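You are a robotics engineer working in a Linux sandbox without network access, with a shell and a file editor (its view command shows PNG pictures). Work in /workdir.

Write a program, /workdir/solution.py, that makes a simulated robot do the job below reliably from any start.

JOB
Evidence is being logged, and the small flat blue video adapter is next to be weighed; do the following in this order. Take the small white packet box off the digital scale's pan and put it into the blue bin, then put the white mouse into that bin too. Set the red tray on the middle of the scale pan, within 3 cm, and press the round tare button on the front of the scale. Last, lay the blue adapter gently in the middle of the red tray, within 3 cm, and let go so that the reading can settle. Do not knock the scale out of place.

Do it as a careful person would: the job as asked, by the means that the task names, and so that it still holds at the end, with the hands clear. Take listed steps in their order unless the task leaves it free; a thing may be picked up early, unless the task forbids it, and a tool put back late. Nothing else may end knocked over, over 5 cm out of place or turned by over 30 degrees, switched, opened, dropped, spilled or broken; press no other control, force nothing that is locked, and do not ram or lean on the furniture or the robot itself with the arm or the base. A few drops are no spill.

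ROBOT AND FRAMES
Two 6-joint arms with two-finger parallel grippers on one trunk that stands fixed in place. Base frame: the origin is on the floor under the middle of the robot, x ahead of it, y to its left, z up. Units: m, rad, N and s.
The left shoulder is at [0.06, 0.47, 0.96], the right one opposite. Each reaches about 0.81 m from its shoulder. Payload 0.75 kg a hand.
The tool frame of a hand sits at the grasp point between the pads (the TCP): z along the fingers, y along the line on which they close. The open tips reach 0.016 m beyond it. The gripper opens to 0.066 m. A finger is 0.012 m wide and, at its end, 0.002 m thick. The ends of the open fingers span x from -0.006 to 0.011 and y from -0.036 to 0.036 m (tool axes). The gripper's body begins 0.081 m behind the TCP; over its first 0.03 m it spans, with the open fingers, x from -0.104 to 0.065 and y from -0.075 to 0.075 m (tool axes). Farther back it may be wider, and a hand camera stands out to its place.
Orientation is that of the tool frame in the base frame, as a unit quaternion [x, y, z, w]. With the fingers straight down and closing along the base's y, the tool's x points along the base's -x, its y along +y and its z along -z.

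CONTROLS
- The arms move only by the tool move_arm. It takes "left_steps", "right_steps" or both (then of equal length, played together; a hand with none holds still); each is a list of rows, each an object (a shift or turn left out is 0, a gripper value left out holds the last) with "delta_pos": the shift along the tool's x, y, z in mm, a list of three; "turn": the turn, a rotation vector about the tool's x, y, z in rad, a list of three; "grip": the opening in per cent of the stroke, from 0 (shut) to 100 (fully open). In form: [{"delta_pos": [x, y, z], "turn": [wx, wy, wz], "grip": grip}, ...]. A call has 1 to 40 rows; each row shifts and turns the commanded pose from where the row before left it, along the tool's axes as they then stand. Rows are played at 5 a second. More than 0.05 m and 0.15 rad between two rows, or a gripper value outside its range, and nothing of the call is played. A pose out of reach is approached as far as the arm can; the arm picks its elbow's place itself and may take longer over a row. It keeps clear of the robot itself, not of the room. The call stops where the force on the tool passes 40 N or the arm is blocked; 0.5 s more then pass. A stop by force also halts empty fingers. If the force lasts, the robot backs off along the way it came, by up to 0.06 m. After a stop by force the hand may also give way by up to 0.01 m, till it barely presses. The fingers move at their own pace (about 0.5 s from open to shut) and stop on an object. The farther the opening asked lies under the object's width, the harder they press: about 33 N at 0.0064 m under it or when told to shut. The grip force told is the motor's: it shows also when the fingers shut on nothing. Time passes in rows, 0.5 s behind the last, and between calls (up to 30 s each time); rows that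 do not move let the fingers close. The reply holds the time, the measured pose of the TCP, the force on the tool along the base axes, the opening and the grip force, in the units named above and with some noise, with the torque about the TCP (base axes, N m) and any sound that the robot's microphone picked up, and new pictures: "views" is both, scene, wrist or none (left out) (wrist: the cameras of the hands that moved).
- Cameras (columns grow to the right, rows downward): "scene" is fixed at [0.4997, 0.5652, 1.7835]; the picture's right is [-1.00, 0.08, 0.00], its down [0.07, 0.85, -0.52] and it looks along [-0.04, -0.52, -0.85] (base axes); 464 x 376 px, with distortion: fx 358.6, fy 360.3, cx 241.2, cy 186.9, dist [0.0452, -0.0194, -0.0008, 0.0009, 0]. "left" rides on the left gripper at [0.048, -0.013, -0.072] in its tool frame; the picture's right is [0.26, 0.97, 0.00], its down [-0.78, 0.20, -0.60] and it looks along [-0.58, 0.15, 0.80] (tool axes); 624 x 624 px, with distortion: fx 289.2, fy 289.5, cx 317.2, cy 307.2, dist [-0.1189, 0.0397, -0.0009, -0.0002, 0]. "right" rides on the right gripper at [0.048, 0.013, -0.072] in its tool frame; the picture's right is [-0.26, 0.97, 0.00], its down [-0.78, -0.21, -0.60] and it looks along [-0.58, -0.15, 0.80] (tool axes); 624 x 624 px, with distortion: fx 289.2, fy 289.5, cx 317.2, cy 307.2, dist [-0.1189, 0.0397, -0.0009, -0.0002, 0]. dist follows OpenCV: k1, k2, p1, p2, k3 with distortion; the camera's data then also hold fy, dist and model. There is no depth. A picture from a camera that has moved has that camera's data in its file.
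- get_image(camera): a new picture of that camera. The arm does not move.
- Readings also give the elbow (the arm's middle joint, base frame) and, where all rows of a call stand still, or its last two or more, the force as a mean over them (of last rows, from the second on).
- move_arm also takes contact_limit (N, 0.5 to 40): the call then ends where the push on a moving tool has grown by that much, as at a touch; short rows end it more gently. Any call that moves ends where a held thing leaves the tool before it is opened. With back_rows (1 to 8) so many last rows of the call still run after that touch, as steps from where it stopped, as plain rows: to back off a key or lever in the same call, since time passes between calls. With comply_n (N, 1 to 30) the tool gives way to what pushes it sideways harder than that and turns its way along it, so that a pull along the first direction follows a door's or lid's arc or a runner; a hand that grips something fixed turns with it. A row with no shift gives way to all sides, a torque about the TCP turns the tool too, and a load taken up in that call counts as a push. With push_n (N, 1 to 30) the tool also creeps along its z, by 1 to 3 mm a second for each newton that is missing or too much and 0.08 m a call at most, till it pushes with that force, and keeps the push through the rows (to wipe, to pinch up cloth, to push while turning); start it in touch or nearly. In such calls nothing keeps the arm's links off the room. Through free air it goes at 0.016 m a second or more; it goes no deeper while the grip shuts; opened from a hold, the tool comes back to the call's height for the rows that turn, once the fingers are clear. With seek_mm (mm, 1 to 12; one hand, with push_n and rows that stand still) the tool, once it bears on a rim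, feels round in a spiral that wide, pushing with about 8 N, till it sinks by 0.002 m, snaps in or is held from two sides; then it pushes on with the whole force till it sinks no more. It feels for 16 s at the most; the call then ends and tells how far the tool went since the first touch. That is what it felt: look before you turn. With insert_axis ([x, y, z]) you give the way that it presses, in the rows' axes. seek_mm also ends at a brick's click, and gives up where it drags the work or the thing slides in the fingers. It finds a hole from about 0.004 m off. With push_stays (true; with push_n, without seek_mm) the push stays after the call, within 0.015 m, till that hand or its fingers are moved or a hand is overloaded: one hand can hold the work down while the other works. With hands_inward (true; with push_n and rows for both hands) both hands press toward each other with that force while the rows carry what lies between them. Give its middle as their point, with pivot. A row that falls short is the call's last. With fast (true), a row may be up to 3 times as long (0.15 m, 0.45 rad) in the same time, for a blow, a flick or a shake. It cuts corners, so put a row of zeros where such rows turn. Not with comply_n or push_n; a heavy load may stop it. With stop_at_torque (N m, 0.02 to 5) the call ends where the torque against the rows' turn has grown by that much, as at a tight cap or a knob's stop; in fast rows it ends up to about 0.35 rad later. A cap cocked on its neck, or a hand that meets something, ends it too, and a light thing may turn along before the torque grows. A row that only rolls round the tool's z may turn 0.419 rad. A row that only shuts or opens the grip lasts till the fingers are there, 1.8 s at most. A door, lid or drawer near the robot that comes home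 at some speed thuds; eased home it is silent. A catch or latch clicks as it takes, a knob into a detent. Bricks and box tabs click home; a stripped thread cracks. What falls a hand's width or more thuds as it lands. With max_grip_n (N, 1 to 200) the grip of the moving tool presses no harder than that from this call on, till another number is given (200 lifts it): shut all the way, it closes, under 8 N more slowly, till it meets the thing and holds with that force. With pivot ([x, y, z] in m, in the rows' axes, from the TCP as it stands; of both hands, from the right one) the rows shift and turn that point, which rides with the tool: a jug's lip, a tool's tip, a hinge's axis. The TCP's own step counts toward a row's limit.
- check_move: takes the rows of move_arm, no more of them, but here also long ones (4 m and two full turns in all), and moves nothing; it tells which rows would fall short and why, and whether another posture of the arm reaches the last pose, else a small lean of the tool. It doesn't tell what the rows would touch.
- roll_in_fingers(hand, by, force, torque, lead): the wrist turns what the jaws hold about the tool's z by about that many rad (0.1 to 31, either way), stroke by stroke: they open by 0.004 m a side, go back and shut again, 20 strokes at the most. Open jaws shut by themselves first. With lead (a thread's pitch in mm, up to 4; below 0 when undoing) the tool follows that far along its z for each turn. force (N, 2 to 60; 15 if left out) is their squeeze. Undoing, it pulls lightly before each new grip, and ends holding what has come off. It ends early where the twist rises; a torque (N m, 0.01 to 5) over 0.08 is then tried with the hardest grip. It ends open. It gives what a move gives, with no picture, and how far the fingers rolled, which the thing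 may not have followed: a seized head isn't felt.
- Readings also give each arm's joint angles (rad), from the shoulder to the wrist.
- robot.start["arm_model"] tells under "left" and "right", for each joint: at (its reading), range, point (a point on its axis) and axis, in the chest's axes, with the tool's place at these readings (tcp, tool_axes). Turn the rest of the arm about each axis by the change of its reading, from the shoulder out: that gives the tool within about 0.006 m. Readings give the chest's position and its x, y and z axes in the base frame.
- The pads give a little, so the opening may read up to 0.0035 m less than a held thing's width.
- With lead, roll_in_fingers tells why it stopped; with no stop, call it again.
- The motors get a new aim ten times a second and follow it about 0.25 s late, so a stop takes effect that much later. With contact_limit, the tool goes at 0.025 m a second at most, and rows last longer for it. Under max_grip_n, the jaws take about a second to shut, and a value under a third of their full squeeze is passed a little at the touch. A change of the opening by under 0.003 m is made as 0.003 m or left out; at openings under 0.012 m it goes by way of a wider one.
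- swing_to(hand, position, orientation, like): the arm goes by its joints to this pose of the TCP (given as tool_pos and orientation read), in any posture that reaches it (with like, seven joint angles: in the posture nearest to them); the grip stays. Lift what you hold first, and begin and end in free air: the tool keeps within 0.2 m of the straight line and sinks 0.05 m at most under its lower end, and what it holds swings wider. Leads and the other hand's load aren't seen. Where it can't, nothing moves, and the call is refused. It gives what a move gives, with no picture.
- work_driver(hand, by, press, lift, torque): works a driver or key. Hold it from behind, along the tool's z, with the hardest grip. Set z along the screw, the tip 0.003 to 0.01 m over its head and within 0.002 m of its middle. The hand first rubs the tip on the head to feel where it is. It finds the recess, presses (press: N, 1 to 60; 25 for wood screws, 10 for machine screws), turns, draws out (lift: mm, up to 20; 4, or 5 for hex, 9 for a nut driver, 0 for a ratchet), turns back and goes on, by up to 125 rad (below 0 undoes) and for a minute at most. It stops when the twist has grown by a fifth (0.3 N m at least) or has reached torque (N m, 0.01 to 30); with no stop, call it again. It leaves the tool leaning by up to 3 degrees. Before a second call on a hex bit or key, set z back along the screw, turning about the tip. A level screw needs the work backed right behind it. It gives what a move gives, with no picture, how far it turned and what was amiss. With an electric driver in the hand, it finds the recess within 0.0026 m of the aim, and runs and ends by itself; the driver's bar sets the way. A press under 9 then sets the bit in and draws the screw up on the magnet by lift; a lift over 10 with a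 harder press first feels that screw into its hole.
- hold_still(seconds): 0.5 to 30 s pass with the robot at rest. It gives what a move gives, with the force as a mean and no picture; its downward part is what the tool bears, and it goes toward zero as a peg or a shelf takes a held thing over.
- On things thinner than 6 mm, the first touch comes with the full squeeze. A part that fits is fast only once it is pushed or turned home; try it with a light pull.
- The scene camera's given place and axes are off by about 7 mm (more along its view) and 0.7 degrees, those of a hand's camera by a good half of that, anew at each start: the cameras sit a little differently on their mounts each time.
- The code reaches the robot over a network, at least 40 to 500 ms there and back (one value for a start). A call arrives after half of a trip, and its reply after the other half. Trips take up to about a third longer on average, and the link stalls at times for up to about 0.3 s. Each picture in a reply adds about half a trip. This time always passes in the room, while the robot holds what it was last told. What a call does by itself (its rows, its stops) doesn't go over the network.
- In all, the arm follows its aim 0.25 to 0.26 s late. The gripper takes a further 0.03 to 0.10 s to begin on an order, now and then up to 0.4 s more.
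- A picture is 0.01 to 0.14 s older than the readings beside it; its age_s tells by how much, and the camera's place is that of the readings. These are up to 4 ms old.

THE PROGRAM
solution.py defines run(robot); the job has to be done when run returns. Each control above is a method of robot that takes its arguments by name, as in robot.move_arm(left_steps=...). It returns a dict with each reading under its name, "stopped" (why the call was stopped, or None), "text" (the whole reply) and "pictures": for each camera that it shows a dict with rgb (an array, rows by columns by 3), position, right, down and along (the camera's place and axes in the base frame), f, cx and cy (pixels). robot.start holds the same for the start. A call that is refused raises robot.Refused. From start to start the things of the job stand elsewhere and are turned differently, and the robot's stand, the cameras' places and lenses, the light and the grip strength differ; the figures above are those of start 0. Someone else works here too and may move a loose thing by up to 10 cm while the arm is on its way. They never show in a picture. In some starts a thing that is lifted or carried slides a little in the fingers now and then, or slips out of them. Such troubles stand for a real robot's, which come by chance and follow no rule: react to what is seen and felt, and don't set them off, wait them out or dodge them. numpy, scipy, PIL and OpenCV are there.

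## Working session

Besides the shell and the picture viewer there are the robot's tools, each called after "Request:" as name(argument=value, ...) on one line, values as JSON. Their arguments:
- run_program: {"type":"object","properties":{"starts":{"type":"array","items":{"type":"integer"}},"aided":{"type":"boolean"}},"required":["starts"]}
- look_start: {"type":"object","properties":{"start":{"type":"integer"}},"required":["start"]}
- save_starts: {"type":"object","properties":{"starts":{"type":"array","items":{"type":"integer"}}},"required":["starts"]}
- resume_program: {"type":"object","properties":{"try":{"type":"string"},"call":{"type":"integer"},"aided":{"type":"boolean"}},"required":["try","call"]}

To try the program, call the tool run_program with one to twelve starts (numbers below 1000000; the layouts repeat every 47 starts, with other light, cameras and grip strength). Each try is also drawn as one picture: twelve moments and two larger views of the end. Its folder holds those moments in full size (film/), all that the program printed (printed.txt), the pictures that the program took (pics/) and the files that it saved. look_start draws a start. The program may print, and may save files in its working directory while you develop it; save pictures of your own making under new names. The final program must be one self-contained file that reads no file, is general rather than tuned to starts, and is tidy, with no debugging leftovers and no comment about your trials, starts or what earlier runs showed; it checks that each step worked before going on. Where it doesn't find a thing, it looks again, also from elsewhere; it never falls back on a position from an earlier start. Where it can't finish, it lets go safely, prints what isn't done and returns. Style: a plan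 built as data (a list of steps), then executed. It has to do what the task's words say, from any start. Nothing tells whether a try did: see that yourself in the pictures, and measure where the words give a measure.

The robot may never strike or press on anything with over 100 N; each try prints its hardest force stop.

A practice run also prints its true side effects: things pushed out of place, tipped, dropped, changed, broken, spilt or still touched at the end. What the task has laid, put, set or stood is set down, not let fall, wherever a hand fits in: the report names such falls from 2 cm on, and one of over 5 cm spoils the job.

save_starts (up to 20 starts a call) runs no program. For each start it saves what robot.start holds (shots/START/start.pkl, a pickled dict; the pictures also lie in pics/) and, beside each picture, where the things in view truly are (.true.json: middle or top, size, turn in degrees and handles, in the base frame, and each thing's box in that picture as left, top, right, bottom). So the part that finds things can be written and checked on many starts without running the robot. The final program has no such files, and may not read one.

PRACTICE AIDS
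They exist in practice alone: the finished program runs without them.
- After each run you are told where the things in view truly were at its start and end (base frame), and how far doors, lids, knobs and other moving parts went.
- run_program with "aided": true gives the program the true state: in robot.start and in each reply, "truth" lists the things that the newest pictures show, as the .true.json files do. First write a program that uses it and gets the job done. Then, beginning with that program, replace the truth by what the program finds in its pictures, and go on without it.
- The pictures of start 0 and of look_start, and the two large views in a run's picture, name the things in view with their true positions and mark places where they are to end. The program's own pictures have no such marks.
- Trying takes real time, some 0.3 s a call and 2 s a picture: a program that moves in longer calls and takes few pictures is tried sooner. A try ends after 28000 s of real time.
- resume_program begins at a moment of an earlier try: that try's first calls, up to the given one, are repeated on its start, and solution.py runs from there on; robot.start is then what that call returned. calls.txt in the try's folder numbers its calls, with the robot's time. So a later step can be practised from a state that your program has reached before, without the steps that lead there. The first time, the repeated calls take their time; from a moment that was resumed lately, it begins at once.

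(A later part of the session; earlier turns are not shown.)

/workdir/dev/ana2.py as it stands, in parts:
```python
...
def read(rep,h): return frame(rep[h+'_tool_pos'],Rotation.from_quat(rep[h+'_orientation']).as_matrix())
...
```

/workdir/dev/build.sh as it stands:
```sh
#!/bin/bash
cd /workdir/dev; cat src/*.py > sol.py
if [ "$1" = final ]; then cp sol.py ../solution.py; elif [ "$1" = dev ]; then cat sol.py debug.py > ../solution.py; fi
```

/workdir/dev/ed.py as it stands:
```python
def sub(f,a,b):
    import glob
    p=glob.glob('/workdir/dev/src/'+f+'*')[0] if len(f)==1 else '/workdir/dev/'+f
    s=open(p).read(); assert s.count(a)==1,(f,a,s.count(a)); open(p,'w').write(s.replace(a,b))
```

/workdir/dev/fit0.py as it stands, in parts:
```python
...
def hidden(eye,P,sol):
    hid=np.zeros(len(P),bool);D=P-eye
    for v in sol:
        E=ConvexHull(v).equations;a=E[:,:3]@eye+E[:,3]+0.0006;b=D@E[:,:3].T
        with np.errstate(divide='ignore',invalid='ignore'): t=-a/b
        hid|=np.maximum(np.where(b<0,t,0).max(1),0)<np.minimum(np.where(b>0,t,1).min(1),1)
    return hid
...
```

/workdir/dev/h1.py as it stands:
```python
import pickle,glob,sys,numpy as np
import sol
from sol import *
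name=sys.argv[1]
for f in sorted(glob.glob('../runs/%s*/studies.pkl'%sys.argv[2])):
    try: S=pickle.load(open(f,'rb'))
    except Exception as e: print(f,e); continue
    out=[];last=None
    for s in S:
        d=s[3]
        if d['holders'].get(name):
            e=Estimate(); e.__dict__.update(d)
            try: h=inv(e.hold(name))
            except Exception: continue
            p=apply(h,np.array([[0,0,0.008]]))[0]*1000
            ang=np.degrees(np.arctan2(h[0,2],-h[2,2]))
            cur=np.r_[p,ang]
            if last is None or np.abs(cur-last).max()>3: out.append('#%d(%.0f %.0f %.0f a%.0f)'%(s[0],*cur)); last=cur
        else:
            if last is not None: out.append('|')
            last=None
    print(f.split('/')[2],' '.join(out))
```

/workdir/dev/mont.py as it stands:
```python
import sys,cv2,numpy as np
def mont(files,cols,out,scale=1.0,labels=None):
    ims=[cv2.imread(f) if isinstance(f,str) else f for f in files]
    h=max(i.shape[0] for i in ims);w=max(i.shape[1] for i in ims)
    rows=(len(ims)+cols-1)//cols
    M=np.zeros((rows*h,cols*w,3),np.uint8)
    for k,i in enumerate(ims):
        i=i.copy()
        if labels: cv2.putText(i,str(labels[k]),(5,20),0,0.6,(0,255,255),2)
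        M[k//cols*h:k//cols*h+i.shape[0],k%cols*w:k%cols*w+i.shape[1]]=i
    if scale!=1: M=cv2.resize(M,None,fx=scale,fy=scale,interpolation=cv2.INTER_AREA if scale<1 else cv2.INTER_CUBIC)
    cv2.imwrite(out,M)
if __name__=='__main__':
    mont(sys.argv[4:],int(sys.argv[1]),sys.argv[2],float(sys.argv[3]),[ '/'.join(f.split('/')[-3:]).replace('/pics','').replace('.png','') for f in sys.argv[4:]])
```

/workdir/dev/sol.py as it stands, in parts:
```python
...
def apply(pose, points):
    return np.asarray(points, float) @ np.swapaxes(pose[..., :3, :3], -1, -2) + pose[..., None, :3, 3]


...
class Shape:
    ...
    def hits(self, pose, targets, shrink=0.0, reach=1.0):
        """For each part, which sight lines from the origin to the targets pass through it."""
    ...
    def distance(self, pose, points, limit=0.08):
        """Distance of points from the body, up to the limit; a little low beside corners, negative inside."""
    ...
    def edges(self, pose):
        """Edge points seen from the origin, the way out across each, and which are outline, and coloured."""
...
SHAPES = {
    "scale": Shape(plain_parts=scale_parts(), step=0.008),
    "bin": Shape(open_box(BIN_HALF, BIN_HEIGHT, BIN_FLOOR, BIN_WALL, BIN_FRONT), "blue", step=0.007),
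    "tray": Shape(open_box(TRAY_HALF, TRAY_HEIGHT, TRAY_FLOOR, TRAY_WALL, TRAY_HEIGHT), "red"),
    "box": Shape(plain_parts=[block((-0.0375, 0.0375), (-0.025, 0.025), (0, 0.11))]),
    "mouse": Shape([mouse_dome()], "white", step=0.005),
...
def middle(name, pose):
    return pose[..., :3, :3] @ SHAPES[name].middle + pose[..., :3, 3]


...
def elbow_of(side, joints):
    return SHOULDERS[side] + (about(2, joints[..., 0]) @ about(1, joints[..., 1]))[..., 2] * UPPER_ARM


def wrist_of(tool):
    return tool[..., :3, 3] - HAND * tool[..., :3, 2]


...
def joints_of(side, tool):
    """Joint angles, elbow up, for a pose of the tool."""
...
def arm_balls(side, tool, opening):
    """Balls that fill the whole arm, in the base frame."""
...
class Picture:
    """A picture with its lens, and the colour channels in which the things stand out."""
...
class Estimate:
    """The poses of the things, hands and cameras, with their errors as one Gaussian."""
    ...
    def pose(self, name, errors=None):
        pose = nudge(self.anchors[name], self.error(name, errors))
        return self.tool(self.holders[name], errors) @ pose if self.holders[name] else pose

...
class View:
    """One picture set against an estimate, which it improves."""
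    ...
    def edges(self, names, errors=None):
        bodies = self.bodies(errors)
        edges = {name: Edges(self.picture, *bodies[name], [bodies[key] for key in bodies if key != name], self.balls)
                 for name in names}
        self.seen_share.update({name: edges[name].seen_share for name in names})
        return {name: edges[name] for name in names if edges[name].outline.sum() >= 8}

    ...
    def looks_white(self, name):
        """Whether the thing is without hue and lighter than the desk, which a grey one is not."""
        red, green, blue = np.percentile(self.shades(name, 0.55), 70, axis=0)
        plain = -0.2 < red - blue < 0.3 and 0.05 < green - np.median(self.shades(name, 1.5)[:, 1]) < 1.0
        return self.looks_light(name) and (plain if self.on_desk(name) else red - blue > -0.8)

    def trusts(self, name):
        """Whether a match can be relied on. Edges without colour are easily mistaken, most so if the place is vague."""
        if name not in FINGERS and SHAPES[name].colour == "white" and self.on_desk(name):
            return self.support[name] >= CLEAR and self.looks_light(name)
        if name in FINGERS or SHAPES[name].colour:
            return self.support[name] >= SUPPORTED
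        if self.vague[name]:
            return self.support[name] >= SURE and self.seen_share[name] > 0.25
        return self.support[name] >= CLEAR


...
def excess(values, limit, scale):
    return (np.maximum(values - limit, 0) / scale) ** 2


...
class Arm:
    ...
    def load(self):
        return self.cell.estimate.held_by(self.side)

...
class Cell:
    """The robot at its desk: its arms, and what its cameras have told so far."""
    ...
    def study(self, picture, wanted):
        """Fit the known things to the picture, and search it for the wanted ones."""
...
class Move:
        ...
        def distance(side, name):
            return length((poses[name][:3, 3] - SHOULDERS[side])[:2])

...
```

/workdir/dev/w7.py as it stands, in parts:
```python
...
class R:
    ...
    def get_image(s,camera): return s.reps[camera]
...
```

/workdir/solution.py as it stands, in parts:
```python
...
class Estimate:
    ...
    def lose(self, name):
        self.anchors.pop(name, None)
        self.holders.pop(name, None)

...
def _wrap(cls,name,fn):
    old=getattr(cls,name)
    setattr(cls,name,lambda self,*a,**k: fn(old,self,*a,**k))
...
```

```bash
cd /workdir/dev; for n in box adapter tray mouse; do OMP_NUM_THREADS=1 python3 h1.py $n 021; done; grep -n "SETB\|STOP\|plan\|grip" ../runs/021_start322/dbg.txt | cut -c1-190
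```

```text
021_start313 #23(0 -1 89 a53) |
021_start322 #25(-6 0 92 a19) #29(-7 0 99 a22) | #52(7 1 87 a-52) #60(10 -0 87 a-54) |
021_start313 #108(-0 -7 10 a15) |
021_start322 #200(1 0 10 a0) | #213(1 -2 11 a1) |
021_start313 #74(-17 38 17 a37) |
021_start322 #120(-34 -38 20 a42) | #145(-0 39 19 a5) #152(-4 39 18 a5) |
021_start313 #49(-2 -6 12 a0) |
021_start322 #75(-1 -3 8 a-2) |
16:plan r:box>bin r:mouse>bin cost 4844.3 tilt 70 target [ 0.658 -0.072  0.846] lean 3 9.5s
17:plan l:box>bin r:mouse>bin cost 33.1 tilt 56 target [ 0.638 -0.074  0.852] lean 11 25.9s
18:plan r:box>scale l:box>bin r:mouse>bin cost 4955.3 tilt 70 target [0.514 0.114 0.947] lean 2 17.5s
19:plan l:box>scale r:box>bin r:mouse>bin cost 13.0 tilt 19 target [0.448 0.098 0.946] lean 1 15.5s
27:   #23 grip 0 -> 49.2 force 12.1
30:plan l:box>scale r:box>bin r:mouse>bin cost 8.9 tilt 90 target [0.435 0.099 0.946] lean 0 19.1s
40:   #36 grip 62 -> 62.2 force 0.1
43:plan r:box>bin r:mouse>bin cost 7.8 tilt 53 target [ 0.658 -0.065  0.844] lean 0 10.0s
54:   #50 grip 0 -> 49.2 force 13.0
57:plan r:box>bin r:mouse>bin cost 4.4 tilt 90 target [ 0.658 -0.063  0.844] lean 0 8.9s
67:   #63 grip 62 -> 62.0 force 0.0
70:plan r:mouse>bin cost 4.1 tilt 9 target [ 0.574 -0.111  0.856] lean 14 3.2s
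78:   #73 grip 0 -> 60.6 force 23.3
81:plan r:mouse>bin cost 3.5 tilt 90 target [ 0.574 -0.104  0.857] lean 13 2.4s
91:   #86 grip 66 -> 66.0 force 0.0
94:plan r:tray>scale cost 28.1 tilt 49 target [0.5   0.197 0.962] lean 8 11.8s
95:plan r:tray>scale l:tray>scale cost 3.9 tilt 48 target [0.463 0.147 0.946] lean 1 9.8s
101:SETBACK the right arm was stopped
116:plan r:tray>scale cost 29.6 tilt 50 target [0.502 0.202 0.961] lean 9 9.2s
117:plan r:tray>scale l:tray>scale cost 6.3 tilt 42 target [0.494 0.145 0.949] lean 2 11.2s
126:   #118 grip 0 -> 2.2 force 23.1
129:plan r:tray>scale l:tray>scale cost 2.6 tilt 90 target [0.494 0.142 0.948] lean 2 9.8s
139:   #131 grip 28 -> 28.2 force 0.0
142:plan l:tray>scale cost 0.2 tilt 4 target [0.511 0.21  0.945] lean 0 3.7s
151:   #143 grip 0 -> 2.2 force 22.8
154:plan l:tray>scale cost 0.0 tilt 90 target [0.511 0.21  0.945] lean 0 2.6s
164:   #155 grip 28 -> 28.2 force 0.0
171:   #162 grip 0 -> 0.0 force 6.2
177:plan l:adapter>tray cost 3.2 tilt 24 target [0.511 0.214 0.951] lean 0 3.1s
185:   #175 grip 0 -> 39.2 force 13.4
186:   #176 STOP ['stopped in row 12 (left hand): the held thing left the tool; the commanded pose is now the measured one']
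187:SETBACK the adapter slipped out of the fingers
190:plan l:adapter>tray cost 3.8 tilt 29 target [0.514 0.201 0.951] lean 0 3.3s
199:   #187 grip 0 -> 39.2 force 13.5
200:   #188 STOP ['stopped in row 6 (left hand): the held thing left the tool; the commanded pose is now the measured one']
201:SETBACK the adapter slipped out of the fingers
204:plan l:adapter>tray cost 0.6 tilt 18 target [0.513 0.202 0.951] lean 0 3.3s
212:   #198 grip 0 -> 39.2 force 12.9
215:plan l:adapter>tray cost 0.3 tilt 90 target [0.513 0.202 0.951] lean 0 2.5s
216:   #201 STOP ['stopped in row 6 (left hand): the held thing left the tool; the commanded pose is now the measured one']
217:SETBACK the adapter slipped out of the fingers
220:plan l:adapter>tray cost 4.4 tilt 27 target [0.512 0.213 0.951] lean 0 3.2s
228:   #211 grip 0 -> 39.2 force 13.1
231:plan l:adapter>tray cost 0.6 tilt 90 target [0.511 0.213 0.952] lean 1 1.8s
241:   #224 grip 52 -> 52.2 force 0.1
```

```bash
cd /workdir; sed -n 94,126p runs/021_start322/dbg.txt | cut -c1-210
```

```text
plan r:tray>scale cost 28.1 tilt 49 target [0.5   0.197 0.962] lean 8 11.8s
plan r:tray>scale l:tray>scale cost 3.9 tilt 48 target [0.463 0.147 0.946] lean 1 9.8s
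   #91 t360 r n36 to [ 0.462 -0.285  0.916] err [ 6.5  4.6 -4.7] 4.1 F[3.8, 1.9, 4.2] w32.0 b2/-1 e0.51
   #92 t362 r n1 to [ 0.462 -0.285  0.916] err [ 10.3   6.  -13. ] 3.9 F[-18.5, -6.6, -0.3] w32.0 b-10/11 e0.47
   #93 t364 r n1 to [ 0.462 -0.285  0.916] err [ 8.   5.5 -9. ] 3.8 F[14.6, 5.0, 2.1] w32.0 b-8/6 e0.49
   #94 t365 r n1 to [ 0.462 -0.285  0.916] err [ 8.8  6.  -9.6] 4.2 F[10.4, 4.4, 4.2] w32.0 b-5/-1 e0.49
   #95 t370 r n4 to [ 0.386 -0.279  0.919] err [ 0.5 -0.9 -2.4] 0.6 F[19.8, 8.1, -3.2] w32.0 b-7/4 e1.12
SETBACK the right arm was stopped
   #96 t376 r n25 to [ 0.507 -0.135  1.053] err [-0.8  0.6 -0.3] 0.3 F[-19.4, -14.8, -9.3] w66.0 b-2/-7 e0.72
#97 look right ['bin'] 5.0s | sca 1.00/0.4 (0 -1 -0 y-0) | box 1.00/0.9 (1 -3 0 y0) | bin? 0.56/0.8 (2 -2 -0 y0) | mou 1.00/1.0 (2 -1 1 y-2) | 0? 0.48/1.0 | 1 1.00/1.0
   #98 t386 r n13 to [ 0.31 -0.38  1.12] err [-1.5  1.4 -0.2] 0.5 F[9.5, 5.4, 5.2] w66.0 b-7/-4 e1.69
   #99 t391 l n20 to [0.548 0.042 1.006] err [ 2.   2.1 -2.5] 0.5 F[-21.9, 17.0, -6.3] w66.0 b-9/-0 e0.72
#100 look left ['bin'] 3.3s | sca? 0.97/0.1 (0 -1 -0 y-0) | box 1.00/0.5 (1 -3 0 y-0) | bin? 0.62/0.5 (2 -2 -0 y0) | tra 0.99/0.7 (1 -3 1 y-1) | mou? 0.59/0.6 (2 -1 1 y-2) | 0 0.99/1.0 | 1? 0.49/1.0
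   #101 t400 l n20 to [0.3  0.48 1.12] err [-1.4 -2.3  0.9] 0.6 F[3.5, -1.7, -8.3] w66.0 b-1/-6 e1.74
   #102 t403 r n12 to [ 0.527 -0.187  1.055] err [ 1.7 -1.8  3.1] 0.7 F[-22.6, -9.2, -9.7] w66.0 b-4/-2 e0.71
#103 look right ['bin'] 1.0s | sca 0.98/0.7 (1 -0 -0 y-0) | box 1.00/0.7 (2 -3 0 y0) | bin 0.98/0.9 (1 -3 0 y0) | mou 0.96/0.8 (1 -1 1 y-2) | 0 0.99/1.0 | 1 0.98/1.0
   #104 t408 r n8 to [ 0.389 -0.287  1.064] err [-2.   2.  -1.6] 0.7 F[15.0, 7.6, 4.5] w66.0 b-8/-0 e1.31
#105 look right ['tray'] 1.1s | sca 0.99/0.5 (0 -1 -0 y-0) | box 1.00/0.4 (1 -3 -0 y0) | bin 0.96/0.5 (1 -2 -0 y0) | tra 1.00/1.0 (-1 -2 1 y-0) | mou 0.90/0.5 (1 0 1 y-2) | 0 0.87/1.0 | 1 0.94/1.0
   #106 t412 r n10 to [ 0.57  -0.151  1.045] err [ 1.3 -1.3  2.9] 0.5 F[-11.5, -7.4, -2.2] w66.0 b-5/1 e0.71
#107 look right ['box'] 1.6s | sca 0.94/0.2 (0 -1 0 y-0) | box 0.99/1.0 (1 -2 -0 y-0) | bin 0.81/0.6 (1 -2 -0 y0) | mou 1.00/0.8 (1 -0 1 y-2) | 0! 0.13/1.0 | 1 1.00/1.0
   #108 t417 r n9 to [ 0.476 -0.121  1.082] err [-1.3  0.3  0.7] 0.3 F[-15.2, -16.2, -11.2] w66.0 b-11/13 e0.71
#109 look right ['mouse'] 1.8s | sca? 1.00/0.1 (0 -1 0 y-0) | box 0.99/0.9 (1 -2 0 y0) | bin 0.99/0.9 (1 -2 -0 y-0) | tra 1.00/0.3 (-0 -2 1 y-0) | mou 0.97/1.0 (2 -1 1 y-2) | 0? 0.57/1.0 | 1 0.99/1.0
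plan r:tray>scale cost 29.6 tilt 50 target [0.502 0.202 0.961] lean 9 9.2s
plan r:tray>scale l:tray>scale cost 6.3 tilt 42 target [0.494 0.145 0.949] lean 2 11.2s
   #110 t443 r n10 to [ 0.353 -0.281  0.927] err [-2.6 -2.8 -4.7] 0.2 F[-0.2, 0.1, 7.1] w32.0 b-7/1 e2.22
   #111 t444 r n1 to [ 0.353 -0.281  0.927] err [-0.5  0.1 -0.7] 0.5 F[-5.5, -10.2, -1.6] w32.0 b-10/4 e2.20
#112 look right ['tray'] 1.1s | bin 1.00/0.2 (1 -2 0 y0) | tra 0.99/0.7 (-2 -4 0 y-0) | mou? 0.99/0.1 (2 -1 1 y-2) | 0 0.93/1.0 | 1 0.78/1.0
   #113 t447 r n1 to [ 0.351 -0.283  0.927] err [-1.1 -0.9 -2.2] 0.4 F[10.1, 9.5, -3.8] w32.0 b-15/-0 e2.21
   #114 t448 r n3 to [ 0.359 -0.283  0.898] err [0.4 0.6 0.7] 0.3 F[-1.9, 2.6, 8.1] w32.0 b-13/-0 e2.23
#115 look right ['tray'] 1.0s | bin? 0.89/0.2 (2 -2 0 y0) | tra 1.00/0.7 (-2 -4 0 y-0) | 0 0.95/1.0 | 1 0.79/1.0
   #116 t451 r n1 to [ 0.361 -0.283  0.892] err [ 0.1 -0.6 -0.7] 0.3 F[-1.8, -2.0, 4.2] w32.0 b-13/-5 e2.24
   #117 t453 r n7 to [ 0.369 -0.283  0.865] err [0.1 0.1 1.5] 0.3 F[-1.4, 1.6, 5.9] w32.0 b-9/-5 e2.24
   #118 grip 0 -> 2.2 force 23.1
```

```bash
cd /workdir; ls runs/021_start322/film; cd dev; cat > h3.py <<'E'
from ana2 import *
C=pickle.load(open('../runs/021_start322/calls.pkl','rb'))
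S=pickle.load(open('../runs/021_start322/studies.pkl','rb'))
s=[s for s in S if s[0]<91][-1]; e=Estimate(); e.__dict__.update(s[3])
for k in range(90,96):
    rep=C[k][2]; T=read(rep,'right'); q=joints_of('right',T)
    print(k,C[k][0],T[:3,3],'z',T[:3,2],'x',T[:3,0],'q',q,'wrist',wrist_of(T),'elbow',elbow_of('right',q),rep['right_torque'])
    b=arm_balls('right',T,0.032)
    print('   ',{n:round(float((SHAPES[n].distance(e.pose(n),b[:,:3],0.2)-b[:,3]).min()),3) for n in e.anchors})
T={}
for c in C:
    for t in c[2].get('truth') or []: T[t['name']+str(np.round(t.get('centre',t.get('top'))[:2],1))]=t
for k,t in T.items():
    c=t.get('centre',t.get('top'))
    if c[1]<0 and c[0]<0.9: print(k,c,t.get('size'),t.get('yaw'))
E
OMP_NUM_THREADS=1 python3 h3.py
```

```text
00_0s.png
01_24s.png
02_53s.png
03_109s.png
04_170s.png
05_234s.png
06_268s.png
07_349s.png
08_443s.png
09_540s.png
10_667s.png
11_740s.png
90 move_arm [ 0.452 -0.281  0.933] z [-0.695 -0.002 -0.719] x [ 0.719  0.016 -0.695] q [ 0.344  1.053  0.636  0.285  2.173 -2.742] wrist [ 0.591 -0.28   1.076] elbow [ 0.31  -0.38   1.112] [0.09, -0.48, -0.06]
    {'scale': 0.144, 'box': 0.087, 'bin': 0.033, 'tray': 0.045, 'mouse': 0.129, 'adapter': 0.144}
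91 move_arm [ 0.47  -0.278  0.91 ] z [-0.683  0.015 -0.73 ] x [ 0.731  0.006 -0.683] q [ 0.334  1.153  0.513  0.293  2.175 -2.729] wrist [ 0.606 -0.281  1.055] elbow [ 0.324 -0.378  1.084] [-0.2, 0.36, 0.17]
    {'scale': 0.144, 'box': 0.091, 'bin': 0.02, 'tray': 0.021, 'mouse': 0.109, 'adapter': 0.144}
92 move_arm [ 0.474 -0.276  0.901] z [-0.686  0.015 -0.727] x [ 0.727  0.006 -0.686] q [ 0.333  1.19   0.471  0.296  2.183 -2.726] wrist [ 0.611 -0.279  1.046] elbow [ 0.328 -0.377  1.074] [0.18, -0.23, -0.07]
    {'scale': 0.144, 'box': 0.09, 'bin': 0.017, 'tray': 0.013, 'mouse': 0.101, 'adapter': 0.144}
93 move_arm [ 0.471 -0.277  0.905] z [-0.687  0.015 -0.726] x [ 0.726  0.006 -0.687] q [ 0.334  1.174  0.49   0.297  2.182 -2.726] wrist [ 0.609 -0.28   1.05 ] elbow [ 0.327 -0.378  1.078] [-0.08, 0.14, 0.02]
    {'scale': 0.144, 'box': 0.091, 'bin': 0.019, 'tray': 0.017, 'mouse': 0.104, 'adapter': 0.144}
94 move_arm [ 0.472 -0.276  0.905] z [-0.683  0.019 -0.73 ] x [ 0.731  0.007 -0.683] q [ 0.333  1.172  0.492  0.297  2.175 -2.728] wrist [ 0.609 -0.28   1.051] elbow [ 0.326 -0.378  1.079] [-0.04, 0.44, 0.07]
    {'scale': 0.144, 'box': 0.091, 'bin': 0.018, 'tray': 0.016, 'mouse': 0.104, 'adapter': 0.144}
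95 move_arm [ 0.388 -0.278  0.914] z [-0.718  0.053 -0.694] x [ 0.691 -0.064 -0.72 ] q [ 0.367  0.836  1.119  0.334  1.922 -2.693] wrist [ 0.531 -0.289  1.053] elbow [ 0.272 -0.389  1.165] [-0.19, 0.37, 0.19]
    {'scale': 0.144, 'box': 0.095, 'bin': 0.026, 'tray': 0.026, 'mouse': 0.131, 'adapter': 0.144}
parts bin[ 0.6 -0.1] [0.611, -0.089, 0.885] [0.17, 0.21, 0.09] -93.0
mouse[ 0.4 -0. ] [0.432, -0.048, 0.891] [0.062, 0.108, 0.035] 11.0
reject tray[ 0.4 -0.2] [0.4, -0.24, 0.886] [0.16, 0.08, 0.025] 180.0
mouse[ 0.5 -0.5] [0.52, -0.5, 0.857] [0.062, 0.108, 0.035] -95.0
keyboard[ 0.8 -0.3] [0.829, -0.34, 0.851] [0.44, 0.135, 0.022] -90.0
screen wipes box[ 0.6 -0.1] [0.649, -0.066, 1.009] [0.075, 0.05, 0.11] 20.0
screen wipes box[ 0.7 -0.1] [0.66, -0.06, 0.899] [0.075, 0.05, 0.11] 20.0
mouse[ 0.5 -0.1] [0.541, -0.108, 0.98] [0.062, 0.108, 0.035] -81.0
tied usb cable[ 0.7 -0.5] [0.69, -0.51, 0.849] [0.128, 0.086, 0.019] 180.0
mouse[ 0.6 -0.1] [0.577, -0.101, 0.861] [0.062, 0.108, 0.035] -89.0
```

```bash
cd /workdir/dev; python3 - <<'E'
from ed import sub
sub('g', '''            worst = np.maximum(worst, here)
        return cost + worst
''', '''            worst = np.maximum(worst, here)
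        return cost + worst + excess(joints_of(self.side, place)[..., 4], 2.05, 0.05)  # the wrist's flex further back
''')
E
cat > resume.py <<'E'


_run2 = run
class _Resumed:
    def __init__(s, r):
        s.r, s.Refused = r, r.Refused
        reps = {c: r.get_image(camera=c) for c in ('scene', 'left', 'right')}
        s.start = {**r.start, 'pictures': {c: reps[c]['pictures'][c] for c in reps}, 'truth': sum((reps[c].get('truth') or [] for c in reps), [])}
    def __getattr__(s, k): return getattr(s.r, k)
_ci = Cell.__init__
def _ci2(self, robot): _ci(self, robot); self.fallen['box'] = 2
Cell.__init__ = _ci2
def run(robot): _run2(_Resumed(robot))
E
bash build.sh dev; cat resume.py >> ../solution.py; awk 'length>120' sol.py; sed -n 50,66p ../runs/020_start322/calls.txt | tr '\n' ';'; cat ../runs/020_start322/pics/078_right.json | head -c 600; echo; cat ../runs/020_start322/pics/073_scene.json | head -c 500
```

```text
50 218.6 s get_image;51 240.4 s move_arm;52 244.1 s move_arm;53 244.3 s get_image;54 247.4 s get_image;55 266.7 s move_arm;56 267.9 s move_arm;57 268.1 s get_image;58 269.2 s get_image;59 271.8 s move_arm;60 273.7 s move_arm;61 275.0 s move_arm;62 279.1 s move_arm;63 279.3 s get_image;64 293.4 s move_arm;65 294.5 s move_arm;66 294.7 s get_image;{"position": [0.4898, -0.1615, 1.0737], "right": [-0.5566, 0.8247, 0.1], "down": [0.3796, 0.1454, 0.9137], "along": [0.739, 0.5465, -0.3939], "f": 289.2, "cx": 317.2, "cy": 307.2, "fy": 289.5, "dist": [-0.1189, 0.0397, -0.0009, -0.0002, 0], "model": "radial", "age_s": 0.03}
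{"position": [0.4307, 0.8607, 1.5554], "right": [-0.9999, -0.016, 0.0], "down": [-0.0101, 0.6277, -0.7784], "along": [0.0125, -0.7783, -0.6277], "f": 382.5, "cx": 241.2, "cy": 186.9, "fy": 384.3, "dist": [0.0452, -0.0194, -0.0008, 0.0009, 0], "model": "radial", "age_s": 0.037}
```

Request:
resume_program(try="020_start313", call=27, aided=true)

```text
start 313: the program ran to its end; ended at 545 s after 71 calls; force stops 0; side effects: boxed was dropped, not set down; screen wipes box was let fall 16 cm into its place; picture: runs/022_start313/film.png
truly, at the start (base frame, m): screen wipes box middle [0.51, 0.24, 1.0], turned 180.0 degrees; parts bin middle [0.604, -0.054, 0.885], turned 5.0 degrees; mouse middle [0.367, 0.065, 0.857], turned 144.0 degrees; reject tray middle [0.401, -0.104, 0.852], turned 180.0 degrees; parcel scale pan top [0.51, 0.31, 0.945], turned -90.0 degrees; parcel scale tare button middle [0.346, 0.25, 0.904], slid to -0.0 (shut 0.0, open 0.002); video adapter middle [0.534, 0.514, 0.848], turned -109.0 degrees; parcel scale middle [0.49, 0.31, 1.05], turned -90.0 degrees; tied power cable middle [0.64, -0.6, 1.199], turned -175.0 degrees; mouse middle [0.52, -0.4, 0.857], turned -95.0 degrees; desktop computer middle [0.675, -0.6, 1.015], turned -90.0 degrees
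truly, at the end (base frame, m): screen wipes box middle [0.627, -0.009, 0.881], turned 60.0 degrees; parts bin middle [0.605, -0.054, 0.885], turned 5.0 degrees; mouse middle [0.367, 0.065, 0.857], turned 144.0 degrees; reject tray middle [0.401, -0.104, 0.852], turned 180.0 degrees; parcel scale pan top [0.51, 0.31, 0.945], turned -90.0 degrees; parcel scale tare button middle [0.346, 0.25, 0.904], slid to -0.0 (shut 0.0, open 0.002); video adapter middle [0.534, 0.514, 0.848], turned -109.0 degrees; parcel scale middle [0.49, 0.31, 1.05], turned -90.0 degrees; mouse middle [0.52, -0.4, 0.857], turned -95.0 degrees; desktop computer middle [0.675, -0.6, 1.015], turned -90.0 degrees
truly, parts that move: parcel scale tare button slides from 0 (shut) to 2 (open) mm: -0 at the start, -0 to -0 on the way, -0 at the end
put the box into the bin: no hand gets the box there
put the box into the bin: no hand gets the box there
put the box into the bin: no hand gets the box there
put the box into the bin: no hand gets the box there
put the box into the bin: no hand gets the box there
put the box into the bin: no hand gets the box there
put the box into the bin: no hand gets the box there
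not done: put the box into the bin; put the mouse into the bin; put the tray on the scale; press the tare button; put the adapter into the tray
```

```bash
cd /workdir; cut -c1-200 runs/022_start313/dbg.txt | grep -v "^   #" | head -70
```

```text
#0 look scene ['scale', 'box'] 3.5s | sca 0.99/1.0 (-2 -3 -0 y1)
#2 look scene ['box'] 1.7s | sca 0.99/0.9 (0 -5 -0 y0) | box 0.91/0.7 (21 386 14 y39 t0/90)
#3 look right ['bin', 'tray', 'mouse'] 11.0s | tra 1.00/0.6 (28 -4 0 y-3) | mou 0.93/0.5 (38 8 1 y177) | 0 1.00/1.0 | 1 0.98/1.0
#4 look scene [] 0.8s | sca 0.99/0.9 (5 0 -0 y0) | box 0.93/0.6 (26 392 14 y38 t0/90) | tra 1.00/1.0 (10 -1 0 y-0) | mou 1.00/0.7 (10 6 1 y-180)
#5 look left ['adapter'] 4.1s | sca 0.98/0.8 (5 1 0 y0) | box! 0.10/0.4 (26 392 14 y38 t0/90) | mou? 0.73/0.1 (10 6 1 y-180) | ada 0.99/1.0 (1 3 -0 y2) | 0 0.90/1.0 | 1 0.84/1.0
#6 look scene [] 0.9s | sca 0.99/0.9 (5 1 -0 y0) | box 0.97/0.6 (25 392 14 y38 t0/90) | tra 1.00/1.0 (10 -1 0 y0) | mou 1.00/0.7 (9 5 1 y-180) | ada 0.99/1.0 (2 2 -0 y1)
#7 look right ['bin'] 2.7s | tra 0.98/0.6 (12 -1 0 y0) | mou 0.93/0.6 (11 6 1 y-180) | bin 0.75/0.5 (34 -1 -0 y-175) | 0 1.00/1.0 | 1 0.99/1.0
#10 look right ['bin'] 5.3s | sca? 0.64/0.0 (8 5 -0 y1) | tra? 0.00/0.1 (16 3 0 y0) | bin 0.96/0.8 (3 11 0 y-0) | 0 0.79/1.0 | 1 0.88/1.0
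#13 look left ['mouse'] 1.2s | sca? 0.98/0.2 (5 4 -0 y1) | tra 0.91/1.0 (10 2 1 y1) | mou 1.00/1.0 (9 2 1 y-178) | bin 1.00/0.7 (11 4 0 y1) | 0 0.94/1.0 | 1 0.85/1.0
plan l:box>bin r:mouse>bin cost 389.4 tilt 49 target [ 0.614 -0.004  0.848] lean 4 10.5s
plan l:box>scale r:box>bin r:mouse>bin cost 563.5 tilt 49 target [0.455 0.208 0.947] lean 1 21.3s
SETBACK no hand gets the box there
#16 look right ['bin'] 1.8s | sca? 0.96/0.2 (5 4 0 y1) | mou? 0.26/0.2 (8 3 1 y-179) | bin 1.00/0.8 (9 4 0 y0) | 0 0.71/1.0 | 1 0.91/1.0
#19 look left ['box'] 6.4s | sca 0.96/0.3 (5 4 -0 y1) | box? 0.10/0.4 (25 396 14 y38 t0/90) | ada 0.93/0.2 (3 5 -0 y1) | 0 1.00/1.0 | 1 0.76/1.0
#22 look left ['box'] 6.2s | sca 0.80/0.4 (4 4 -0 y1) | box! 0.13/0.3 (24 396 14 y38 t0/90) | bin 0.96/0.4 (9 4 0 y0) | 0 1.00/1.0 | 1 1.00/1.0
#25 look left ['box'] 5.2s | sca 0.97/0.5 (4 4 -0 y1) | box? 0.16/0.4 (24 396 14 y38 t0/90) | 0 0.96/1.0 | 1 0.84/1.0
#26 look left ['box'] 9.8s | sca 0.97/0.5 (3 4 -0 y1) | box 0.97/0.7 (223 444 14 y-31 t0/90) | 0 0.96/1.0 | 1 0.83/1.0
#28 look left ['box'] 3.9s | sca? 0.74/0.3 (3 4 -0 y1) | box! 0.15/1.0 (223 444 14 y-31 t0/90) | 0 0.69/1.0 | 1 1.00/1.0
#30 look left ['box'] 3.4s | sca 0.83/0.2 (3 4 -0 y1) | box! 0.21/1.0 (222 444 14 y-31 t0/90) | 0 0.98/1.0 | 1 1.00/1.0
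#32 look left ['box'] 2.7s | sca 0.93/0.3 (3 4 -0 y1) | box 0.98/0.7 (173 380 14 y-35 t0/90) | 0 1.00/1.0 | 1 1.00/1.0
plan l:box>bin r:mouse>bin cost 2720.1 tilt 70 target [ 0.634 -0.009  0.862] lean 6 9.5s
plan l:box>scale r:box>bin r:mouse>bin cost 2637.5 tilt 70 target [0.46  0.208 0.945] lean 0 19.5s
SETBACK no hand gets the box there
#35 look right ['bin'] 2.0s | sca 0.96/0.5 (3 5 -0 y1) | tra? 0.95/0.1 (8 3 0 y0) | mou? 0.60/0.4 (7 3 1 y-178) | bin 1.00/0.8 (7 3 0 y0) | box! 0.20/1.0 (173 380 14 y-35 t0/90) | 0 0.71/1.0 | 1 0.95/
#38 look left ['box'] 4.4s | sca 0.91/0.4 (3 5 0 y1) | bin? 1.00/0.1 (7 3 0 y0) | box 0.94/0.7 (192 261 14 y-86 t0/90) | 0? 0.39/1.0 | 1 1.00/1.0
SETBACK no hand gets the box there
#41 look right ['bin'] 2.3s | sca 0.96/0.3 (3 5 -0 y1) | tra? 1.00/0.2 (8 2 0 y0) | mou 0.93/0.4 (4 6 1 y-179) | bin 1.00/0.9 (7 3 0 y0) | box! 0.19/1.0 (192 261 14 y-86 t0/90) | 0 0.62/1.0 | 1 0.87/1
#44 look left ['box'] 3.3s | sca? 1.00/0.0 (3 5 -0 y1) | bin? 1.00/0.1 (8 3 0 y0) | box! 0.16/1.0 (192 261 14 y-86 t0/90) | 0! 0.08/1.0 | 1 1.00/1.0
#46 look left ['box'] 2.8s | sca 0.93/0.4 (3 5 -0 y1) | bin 0.97/0.5 (7 3 0 y0) | box 0.97/0.7 (191 264 14 y-85 t0/90) | 0 0.87/1.0 | 1? 0.55/1.0
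SETBACK no hand gets the box there
#49 look right ['bin'] 1.8s | sca? 1.00/0.0 (3 5 0 y1) | tra? 1.00/0.1 (8 2 0 y0) | bin 1.00/0.8 (8 3 0 y0) | box! 0.10/1.0 (191 264 14 y-85 t0/90) | 0 0.75/1.0 | 1 0.85/1.0
#53 look left ['box'] 3.6s | sca 0.82/0.3 (3 5 0 y1) | bin 1.00/0.6 (7 4 -0 y1) | box 0.94/0.7 (184 387 14 y-34 t0/90) | 0 0.80/1.0 | 1! 0.35/1.0
plan l:box>bin r:mouse>bin cost 2637.4 tilt 70 target [ 0.576 -0.006  0.866] lean 12 10.0s
plan l:box>scale r:box>bin r:mouse>bin cost 2993.2 tilt 70 target [0.44  0.22  0.952] lean 8 21.8s
SETBACK no hand gets the box there
#56 look right ['bin'] 2.1s | sca 0.94/0.3 (3 5 -0 y1) | tra? 1.00/0.1 (7 3 0 y0) | mou 0.95/0.3 (4 7 1 y-179) | bin 0.99/0.9 (6 4 0 y0) | box! 0.24/1.0 (184 387 14 y-34 t0/90) | 0? 0.60/1.0 | 1 0.96/
#59 look left ['box'] 0.8s | sca 0.93/0.4 (3 5 -0 y1) | box 0.98/0.6 (183 382 14 y-34 t0/90) | 0 1.00/1.0 | 1 0.81/1.0
plan l:box>bin r:mouse>bin cost 3556.9 tilt 69 target [0.584 0.005 0.853] lean 7 10.6s
plan l:box>scale r:box>bin r:mouse>bin cost 3518.1 tilt 68 target [0.457 0.208 0.947] lean 3 22.9s
SETBACK no hand gets the box there
#61 look left ['bin'] 1.1s | tra 1.00/0.5 (7 3 0 y0) | bin 1.00/0.9 (7 4 0 y0) | 0 0.98/1.0 | 1 0.72/1.0
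#63 look left ['box'] 3.9s | sca 0.88/0.4 (3 5 -0 y1) | box 0.96/0.7 (186 351 14 y-47 t0/90) | 0 1.00/1.0 | 1 0.72/1.0
SETBACK no hand gets the box there
#65 look left ['bin'] 0.8s | tra 1.00/0.5 (8 3 0 y0) | bin 1.00/0.9 (7 4 0 y0) | 0 0.98/1.0 | 1 0.65/1.0
#67 look left ['box'] 3.4s | sca? 0.25/0.4 (3 5 -0 y0) | bin 1.00/0.2 (7 7 0 y0) | box 0.87/0.5 (186 341 14 y-49 t0/90) | 0! 0.01/1.0 | 1 1.00/1.0
```

```bash
cd /workdir; python3 dev/mont.py 3 /tmp/m2.png 0.75 runs/022_start313/v{002,010,026,032,038,059}.jpg && echo ok
```

```text
ok
```

View /tmp/m2.png

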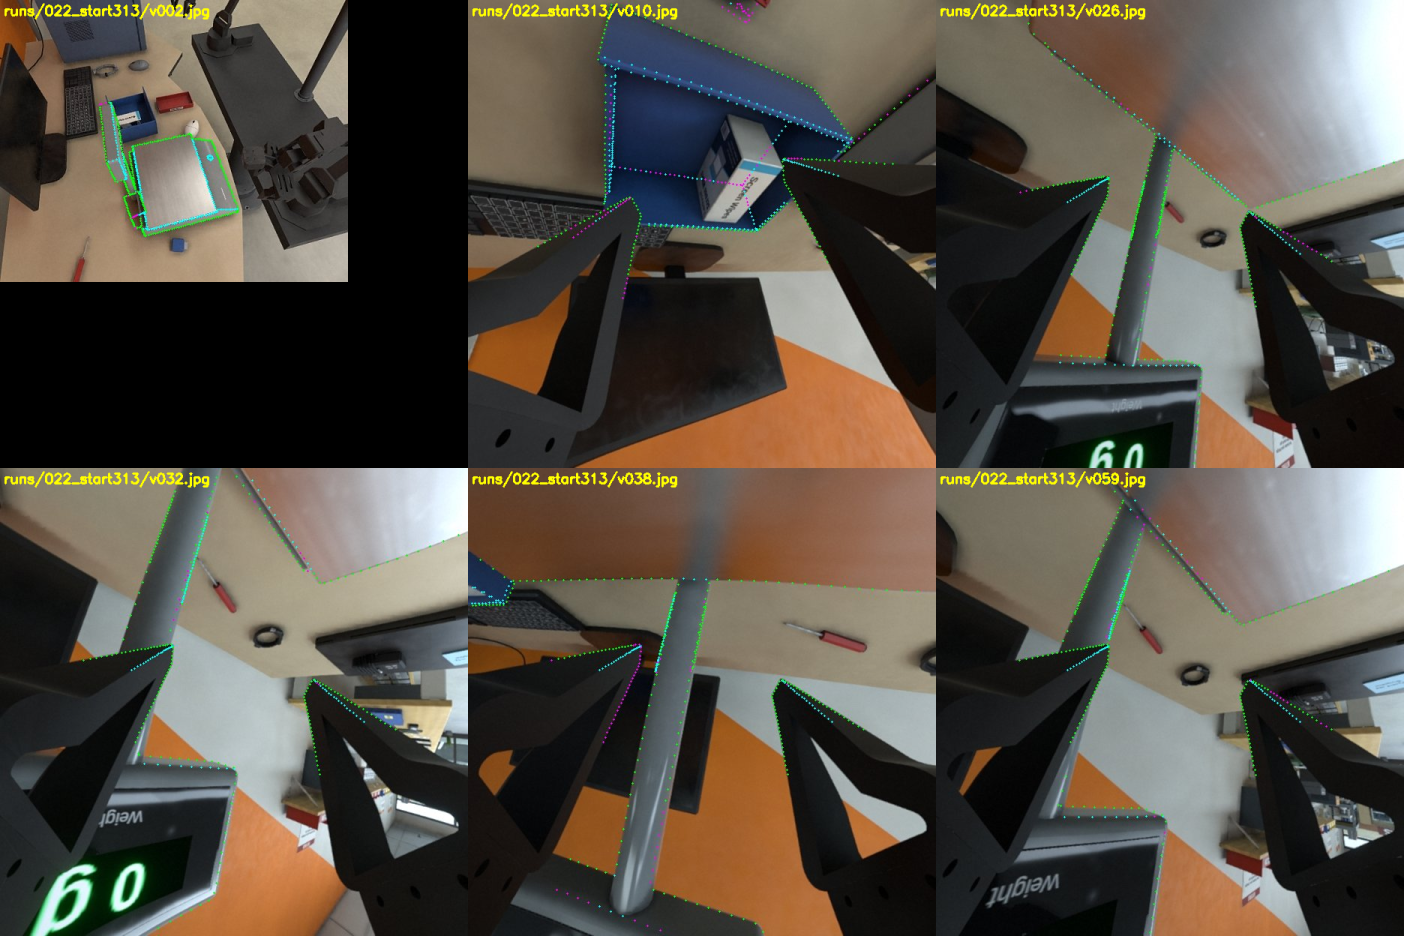

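```bash
cd /workdir/dev; cat rp.py; python3 - <<'E'
from ed import sub
sub('e', '''    def on_desk(self, name):''', '''    def hidden(self, name):
        """Whether other bodies cover nearly all of the thing, so that its edges may well be theirs."""
        bodies = self.bodies()
        shape, pose = bodies.pop(name)
        inner = apply(pose, (shape.points + shape.middle) / 2)
        return np.any([other.hits(place, inner).any(0) for other, place in bodies.values()], axis=0).mean() > 0.85

    def on_desk(self, name):''')
sub('f', '''        if support < needed or share < 0.35 or (SHAPES[name].colour == "white" and not trial.looks_white(name)):
            continue
''', '''        if support < needed or share < 0.35 or trial.hidden(name):
            continue
        if SHAPES[name].colour == "white" and not trial.looks_white(name):
            continue
''')
E
bash build.sh none; awk 'length>120' sol.py
```

```text
"""replay perception up to the first grip"""
from y10 import *
import re,sys,ast
from multiprocessing import Pool
class R:
    Refused=KeyError
    def get_image(s,camera): return s.reps[camera]
def state(cell,T):
    e=cell.estimate;out='';D=[]
    for n in SHAPES:
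        if n in e.anchors and n in T:
            g=gap(T[n],e.pose(n));d=(middle(n,e.pose(n))-middle(n,T[n]))*1000 if n!='scale' else g[:3]*1000
            out+=' %s(%.0f %.0f)'%(n[:3],*d[:2])
            if n!='adapter': D.append(d[:2])
    D=np.array(D)
    return out,length(D[:,None]-D[None]).max()
def replay(r,verbose=False):
    sol.RANDOM=np.random.default_rng(1)
    C=load(r);T=truth(C[0][2]['truth']);log=open(r+'/dbg.txt').read()
    looks={int(m[1]):ast.literal_eval(m[2]) for m in re.finditer(r'^#(\d+) look \w+ (\[.*?\])',log,re.M)}
    planned=[int(m[1]) for m in re.finditer(r'^plan.*\n\s*#(\d+)',log,re.M)][0]
    rob=R();rob.start=C[0][2];cell=Cell(rob);out=[]
    first=[i for i,c in enumerate(C) if c[0]=='get_image'];nsur=first.index(next(i for i in first if C[i][1]['camera']=='left'))+1
    for i in range(1,first[0]): cell.read(C[i][2])
    rob.reps={C[i][1]['camera']:C[i][2] for i in first[:nsur]}
    for i in first[:nsur]: truth(C[i][2].get('truth') or [],T)
    cell.park=lambda s:None
    Survey().carry_out(cell);cell.sought={}
    o,w=state(cell,T);out.append('%s survey %.0f %s'%(r[8:],w,o));W=[w]
    for i in range(first[nsur-1]+1,len(C)):
        k,kw,rep=C[i]
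        if k=='move_arm':
            if 'max_grip_n' in kw: break
            cell.read(rep);continue
        if i not in looks: continue
        truth(rep.get('truth') or [],T)
        if i<planned:
            for n in looks[i]:
                if n in cell.estimate.anchors: cell.doubt(n)
        rob.reps={kw['camera']:rep};v=cell.look(kw['camera'],looks[i]);cell.sought={}
        o,w=state(cell,T);W.append(w);out.append('   #%d %s %s %.0f %s %s'%(i,kw['camera'],looks[i],w,o,' '.join(n[:3]+'!'*(not x) for n,x in v.items() if 'finger' not in n)))
    return '\n'.join(out) if verbose else '%s %s | %s'%(r[8:],np.round(W).astype(int),o)
if __name__=='__main__':
    runs=sum([sorted(glob.glob('../runs/'+a)) for a in sys.argv[1:]],[])
    if len(runs)==1: print(replay(runs[0],True))
    else:
        with Pool(2) as p:
            for o in p.imap(replay,runs): print(o,flush=True)
```

```bash
cd /workdir/dev; sed -n 1,14p y10.py; cat > h4.py <<'E'
from y10 import *
import glob,sys
class R:
    Refused=KeyError
def frac(v,name):
    b=v.bodies(); shape,pose=b.pop(name); inner=apply(pose,(shape.points+shape.middle)/2)
    return np.any([o.hits(p,inner).any(0) for o,p in b.values()],axis=0).mean()
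if sys.argv[1]=='all':
    F={}
    for r in sorted(glob.glob('../runs/019*')+glob.glob('../runs/021*')+glob.glob('../runs/016*')):
        C=load(r);S=pickle.load(open(r+'/studies.pkl','rb'))
        for n,cam,wanted,d,sought,sv in S:
            e=Estimate();e.__dict__.update(d)
            if not e.anchors: continue
            v=View(Picture(cam,C[n][2]['pictures'][cam]),e);names=[k for k in e.anchors if not e.holders[k]];v.edges(names)
            for k in names:
                if v.seen_share[k]>=0.35: F.setdefault(k,[]).append((frac(v,k),r[8:],n,k in wanted))
    for k,f in F.items():
        a=np.array([x[0] for x in f]);print(k,len(a),'>.85:',(a>.85).sum(),'wanted:',[(round(x[0],2),)+x[1:3] for x in f if x[0]>.7 and x[3]])
else:
    r='../runs/022_start313';C=load(r);S=pickle.load(open(r+'/studies.pkl','rb'))
    for n,cam,wanted,d,sought,sv in S:
        if wanted==['box']:
            cell=Cell.__new__(Cell);cell.estimate=Estimate();cell.estimate.__dict__.update(d);cell.sought=sought;cell.surveyed=sv;cell.uncalibrated=set()
            pic=Picture(cam,C[n][2]['pictures'][cam]);v=cell.study(pic,wanted)
            print(n,cam,v.get('box'),middle('box',cell.estimate.pose('box')) if v.get('box') else '',round(frac(View(pic,cell.estimate),'box'),2) if v.get('box') else '',flush=True)
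E
(OMP_NUM_THREADS=1 timeout 550 python3 h4.py all > /tmp/a.txt 2>&1 &); OMP_NUM_THREADS=1 timeout 500 python3 h4.py one; sleep 45; cat /tmp/a.txt
```

```text
from ana2 import *
import glob
def load(r):
    C=pickle.load(open(r+'/calls.pkl','rb'))
    for c in C:
        for p in c[2].get('pictures',{}).values(): p['rgb']=cv2.imdecode(p['rgb'],1)
    return C
if __name__=='__main__':
  items=[];SHAPES['bin']=Shape(open_box(BIN_HALF,BIN_HEIGHT,BIN_FLOOR,0.004,0.0495),'blue',step=0.007)
  for r in sorted(glob.glob('../runs/013*'))[:10]:
    C=load(r);e0=fresh(C[0][2]);T={};last=C[0][2]
    for i,(k,kw,rep) in enumerate(C):
        truth(rep.get('truth') or [],T)
        if k=='move_arm': last=rep
2 scene True [0.648 0.377 0.895] 0.45
19 left None  
22 left False  
25 left None  
26 left None  
28 left False  
30 left False  
32 left True [0.858 0.404 0.895] 1.0
38 left False  
44 left False  
46 left True [0.818 0.255 0.895] 1.0
53 left False  
59 left True [0.811 0.373 0.895] 1.0
63 left False  
67 left True [0.812 0.333 0.895] 0.6
```

```bash
sleep 100; cat /tmp/a.txt; pgrep -af h4.py
```

```text
scale 522 >.85: 8 wanted: []
box 374 >.85: 6 wanted: []
bin 388 >.85: 24 wanted: [(np.float64(0.91), '016_start2', 48), (np.float64(0.8), '016_start3', 48), (np.float64(0.76), '016_start40', 92), (np.float64(0.97), '016_start46', 55), (np.float64(1.0), '016_start5', 56), (np.float64(0.73), '019_start125', 35), (np.float64(0.76), '019_start125', 40), (np.float64(0.72), '019_start125', 60), (np.float64(0.74), '019_start172', 67), (np.float64(0.71), '019_start172', 72), (np.float64(0.92), '019_start201', 54), (np.float64(0.74), '019_start203', 57), (np.float64(0.99), '019_start208', 53), (np.float64(0.91), '019_start215', 47), (np.float64(0.89), '019_start216', 47), (np.float64(0.73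), '019_start219', 57), (np.float64(0.7), '019_start219', 58), (np.float64(0.75), '021_start313', 52)]
mouse 279 >.85: 7 wanted: []
adapter 259 >.85: 3 wanted: []
tray 482 >.85: 3 wanted: [(np.float64(0.88), '016_start2', 107), (np.float64(0.72), '016_start2', 112), (np.float64(0.74), '019_start125', 136), (np.float64(0.85), '021_start322', 216)]
```

```bash
cd /workdir/dev; python3 - <<'E'
from ed import sub
sub('e', '''cover nearly all of the thing, so''', '''cover most of the thing, so''')
sub('e', '''.mean() > 0.85

    def on_desk''', '''.mean() > 0.55

    def on_desk''')
sub('e', '''        if self.vague[name]:
''', '''        if name == "box" and self.hidden(name):
            return False
        if self.vague[name]:
''')
sub('f', '''share < 0.35 or trial.hidden(name):''', '''share < 0.35 or (name == "box" and trial.hidden(name)):''')
sub('h4.py', "if x[0]>.7 and x[3]])", "if x[0]>.3 and x[3] and k=='box'], np.histogram(a,np.arange(0,1.01,.1))[0])")
E
bash build.sh none; awk 'length>120' sol.py; (OMP_NUM_THREADS=1 timeout 550 python3 h4.py all > /tmp/a.txt 2>&1 &); OMP_NUM_THREADS=1 timeout 500 python3 h4.py one; while pgrep -f "h4.py all" >/dev/null; do sleep 3; done; grep box /tmp/a.txt
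```

```text
2 scene True [0.648 0.377 0.895] 0.45
19 left None  
22 left False  
25 left None  
26 left None  
28 left False  
30 left False  
32 left None  
38 left False  
44 left False  
46 left None  
53 left False  
59 left None  
63 left False  
67 left None  
box 374 >.85: 6 wanted: [] [279   9  20   9  24   9   7   6   6   5]
```

```bash
cd /workdir/dev; cat >> resume.py <<'E'
def _sv(old, self, cell):
    old(self, cell); cell.estimate.lose('box'); cell.sought['box'] = np.array([0.62, -0.04, 0.95])
_wrap(Survey, 'carry_out', _sv)
E
bash build.sh dev; cat resume.py >> ../solution.py; python3 -c "import ast;ast.parse(open('../solution.py').read())"
```

```text
(no output)
```

Request:
resume_program(try="020_start313", call=27, aided=true)

```text
start 313: the program ran to its end; ended at 648 s after 131 calls; force stops 0; side effects: boxed was dropped, not set down; screen wipes box was let fall 16 cm into its place; picture: runs/023_start313/film.png
truly, at the start (base frame, m): screen wipes box middle [0.51, 0.24, 1.0], turned 180.0 degrees; parts bin middle [0.604, -0.054, 0.885], turned 5.0 degrees; mouse middle [0.367, 0.065, 0.857], turned 144.0 degrees; reject tray middle [0.401, -0.104, 0.852], turned 180.0 degrees; parcel scale pan top [0.51, 0.31, 0.945], turned -90.0 degrees; parcel scale tare button middle [0.346, 0.25, 0.904], slid to -0.0 (shut 0.0, open 0.002); video adapter middle [0.534, 0.514, 0.848], turned -109.0 degrees; parcel scale middle [0.49, 0.31, 1.05], turned -90.0 degrees; tied power cable middle [0.64, -0.6, 1.199], turned -175.0 degrees; mouse middle [0.52, -0.4, 0.857], turned -95.0 degrees; desktop computer middle [0.675, -0.6, 1.015], turned -90.0 degrees
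truly, at the end (base frame, m): screen wipes box middle [0.627, -0.009, 0.881], turned 36.0 degrees; parts bin middle [0.604, -0.054, 0.885], turned 5.0 degrees; mouse middle [0.628, -0.083, 0.861], turned 138.0 degrees; reject tray middle [0.513, 0.306, 0.957], turned 165.0 degrees; parcel scale pan top [0.51, 0.31, 0.945], turned -90.0 degrees; parcel scale tare button middle [0.346, 0.25, 0.904], slid to -0.0 (shut 0.0, open 0.002); video adapter middle [0.515, 0.306, 0.956], turned 82.0 degrees; parcel scale middle [0.49, 0.31, 1.05], turned -90.0 degrees; mouse middle [0.52, -0.4, 0.857], turned -95.0 degrees; desktop computer middle [0.675, -0.6, 1.015], turned -90.0 degrees
truly, parts that move: parcel scale tare button slides from 0 (shut) to 2 (open) mm: -0 at the start, -0 to 2 on the way, -0 at the end; second near repair desk laptop lid turns from 0 (shut) to 130 (open) degrees: -0 at the start, -0 to -0 on the way, -0 at the end
put the box into the bin: no hand gets the box there
put the box into the bin: no hand gets the box there
put the mouse into the bin: the mouse is not where it was
put the tray on the scale: the tray slipped out of the fingers
```

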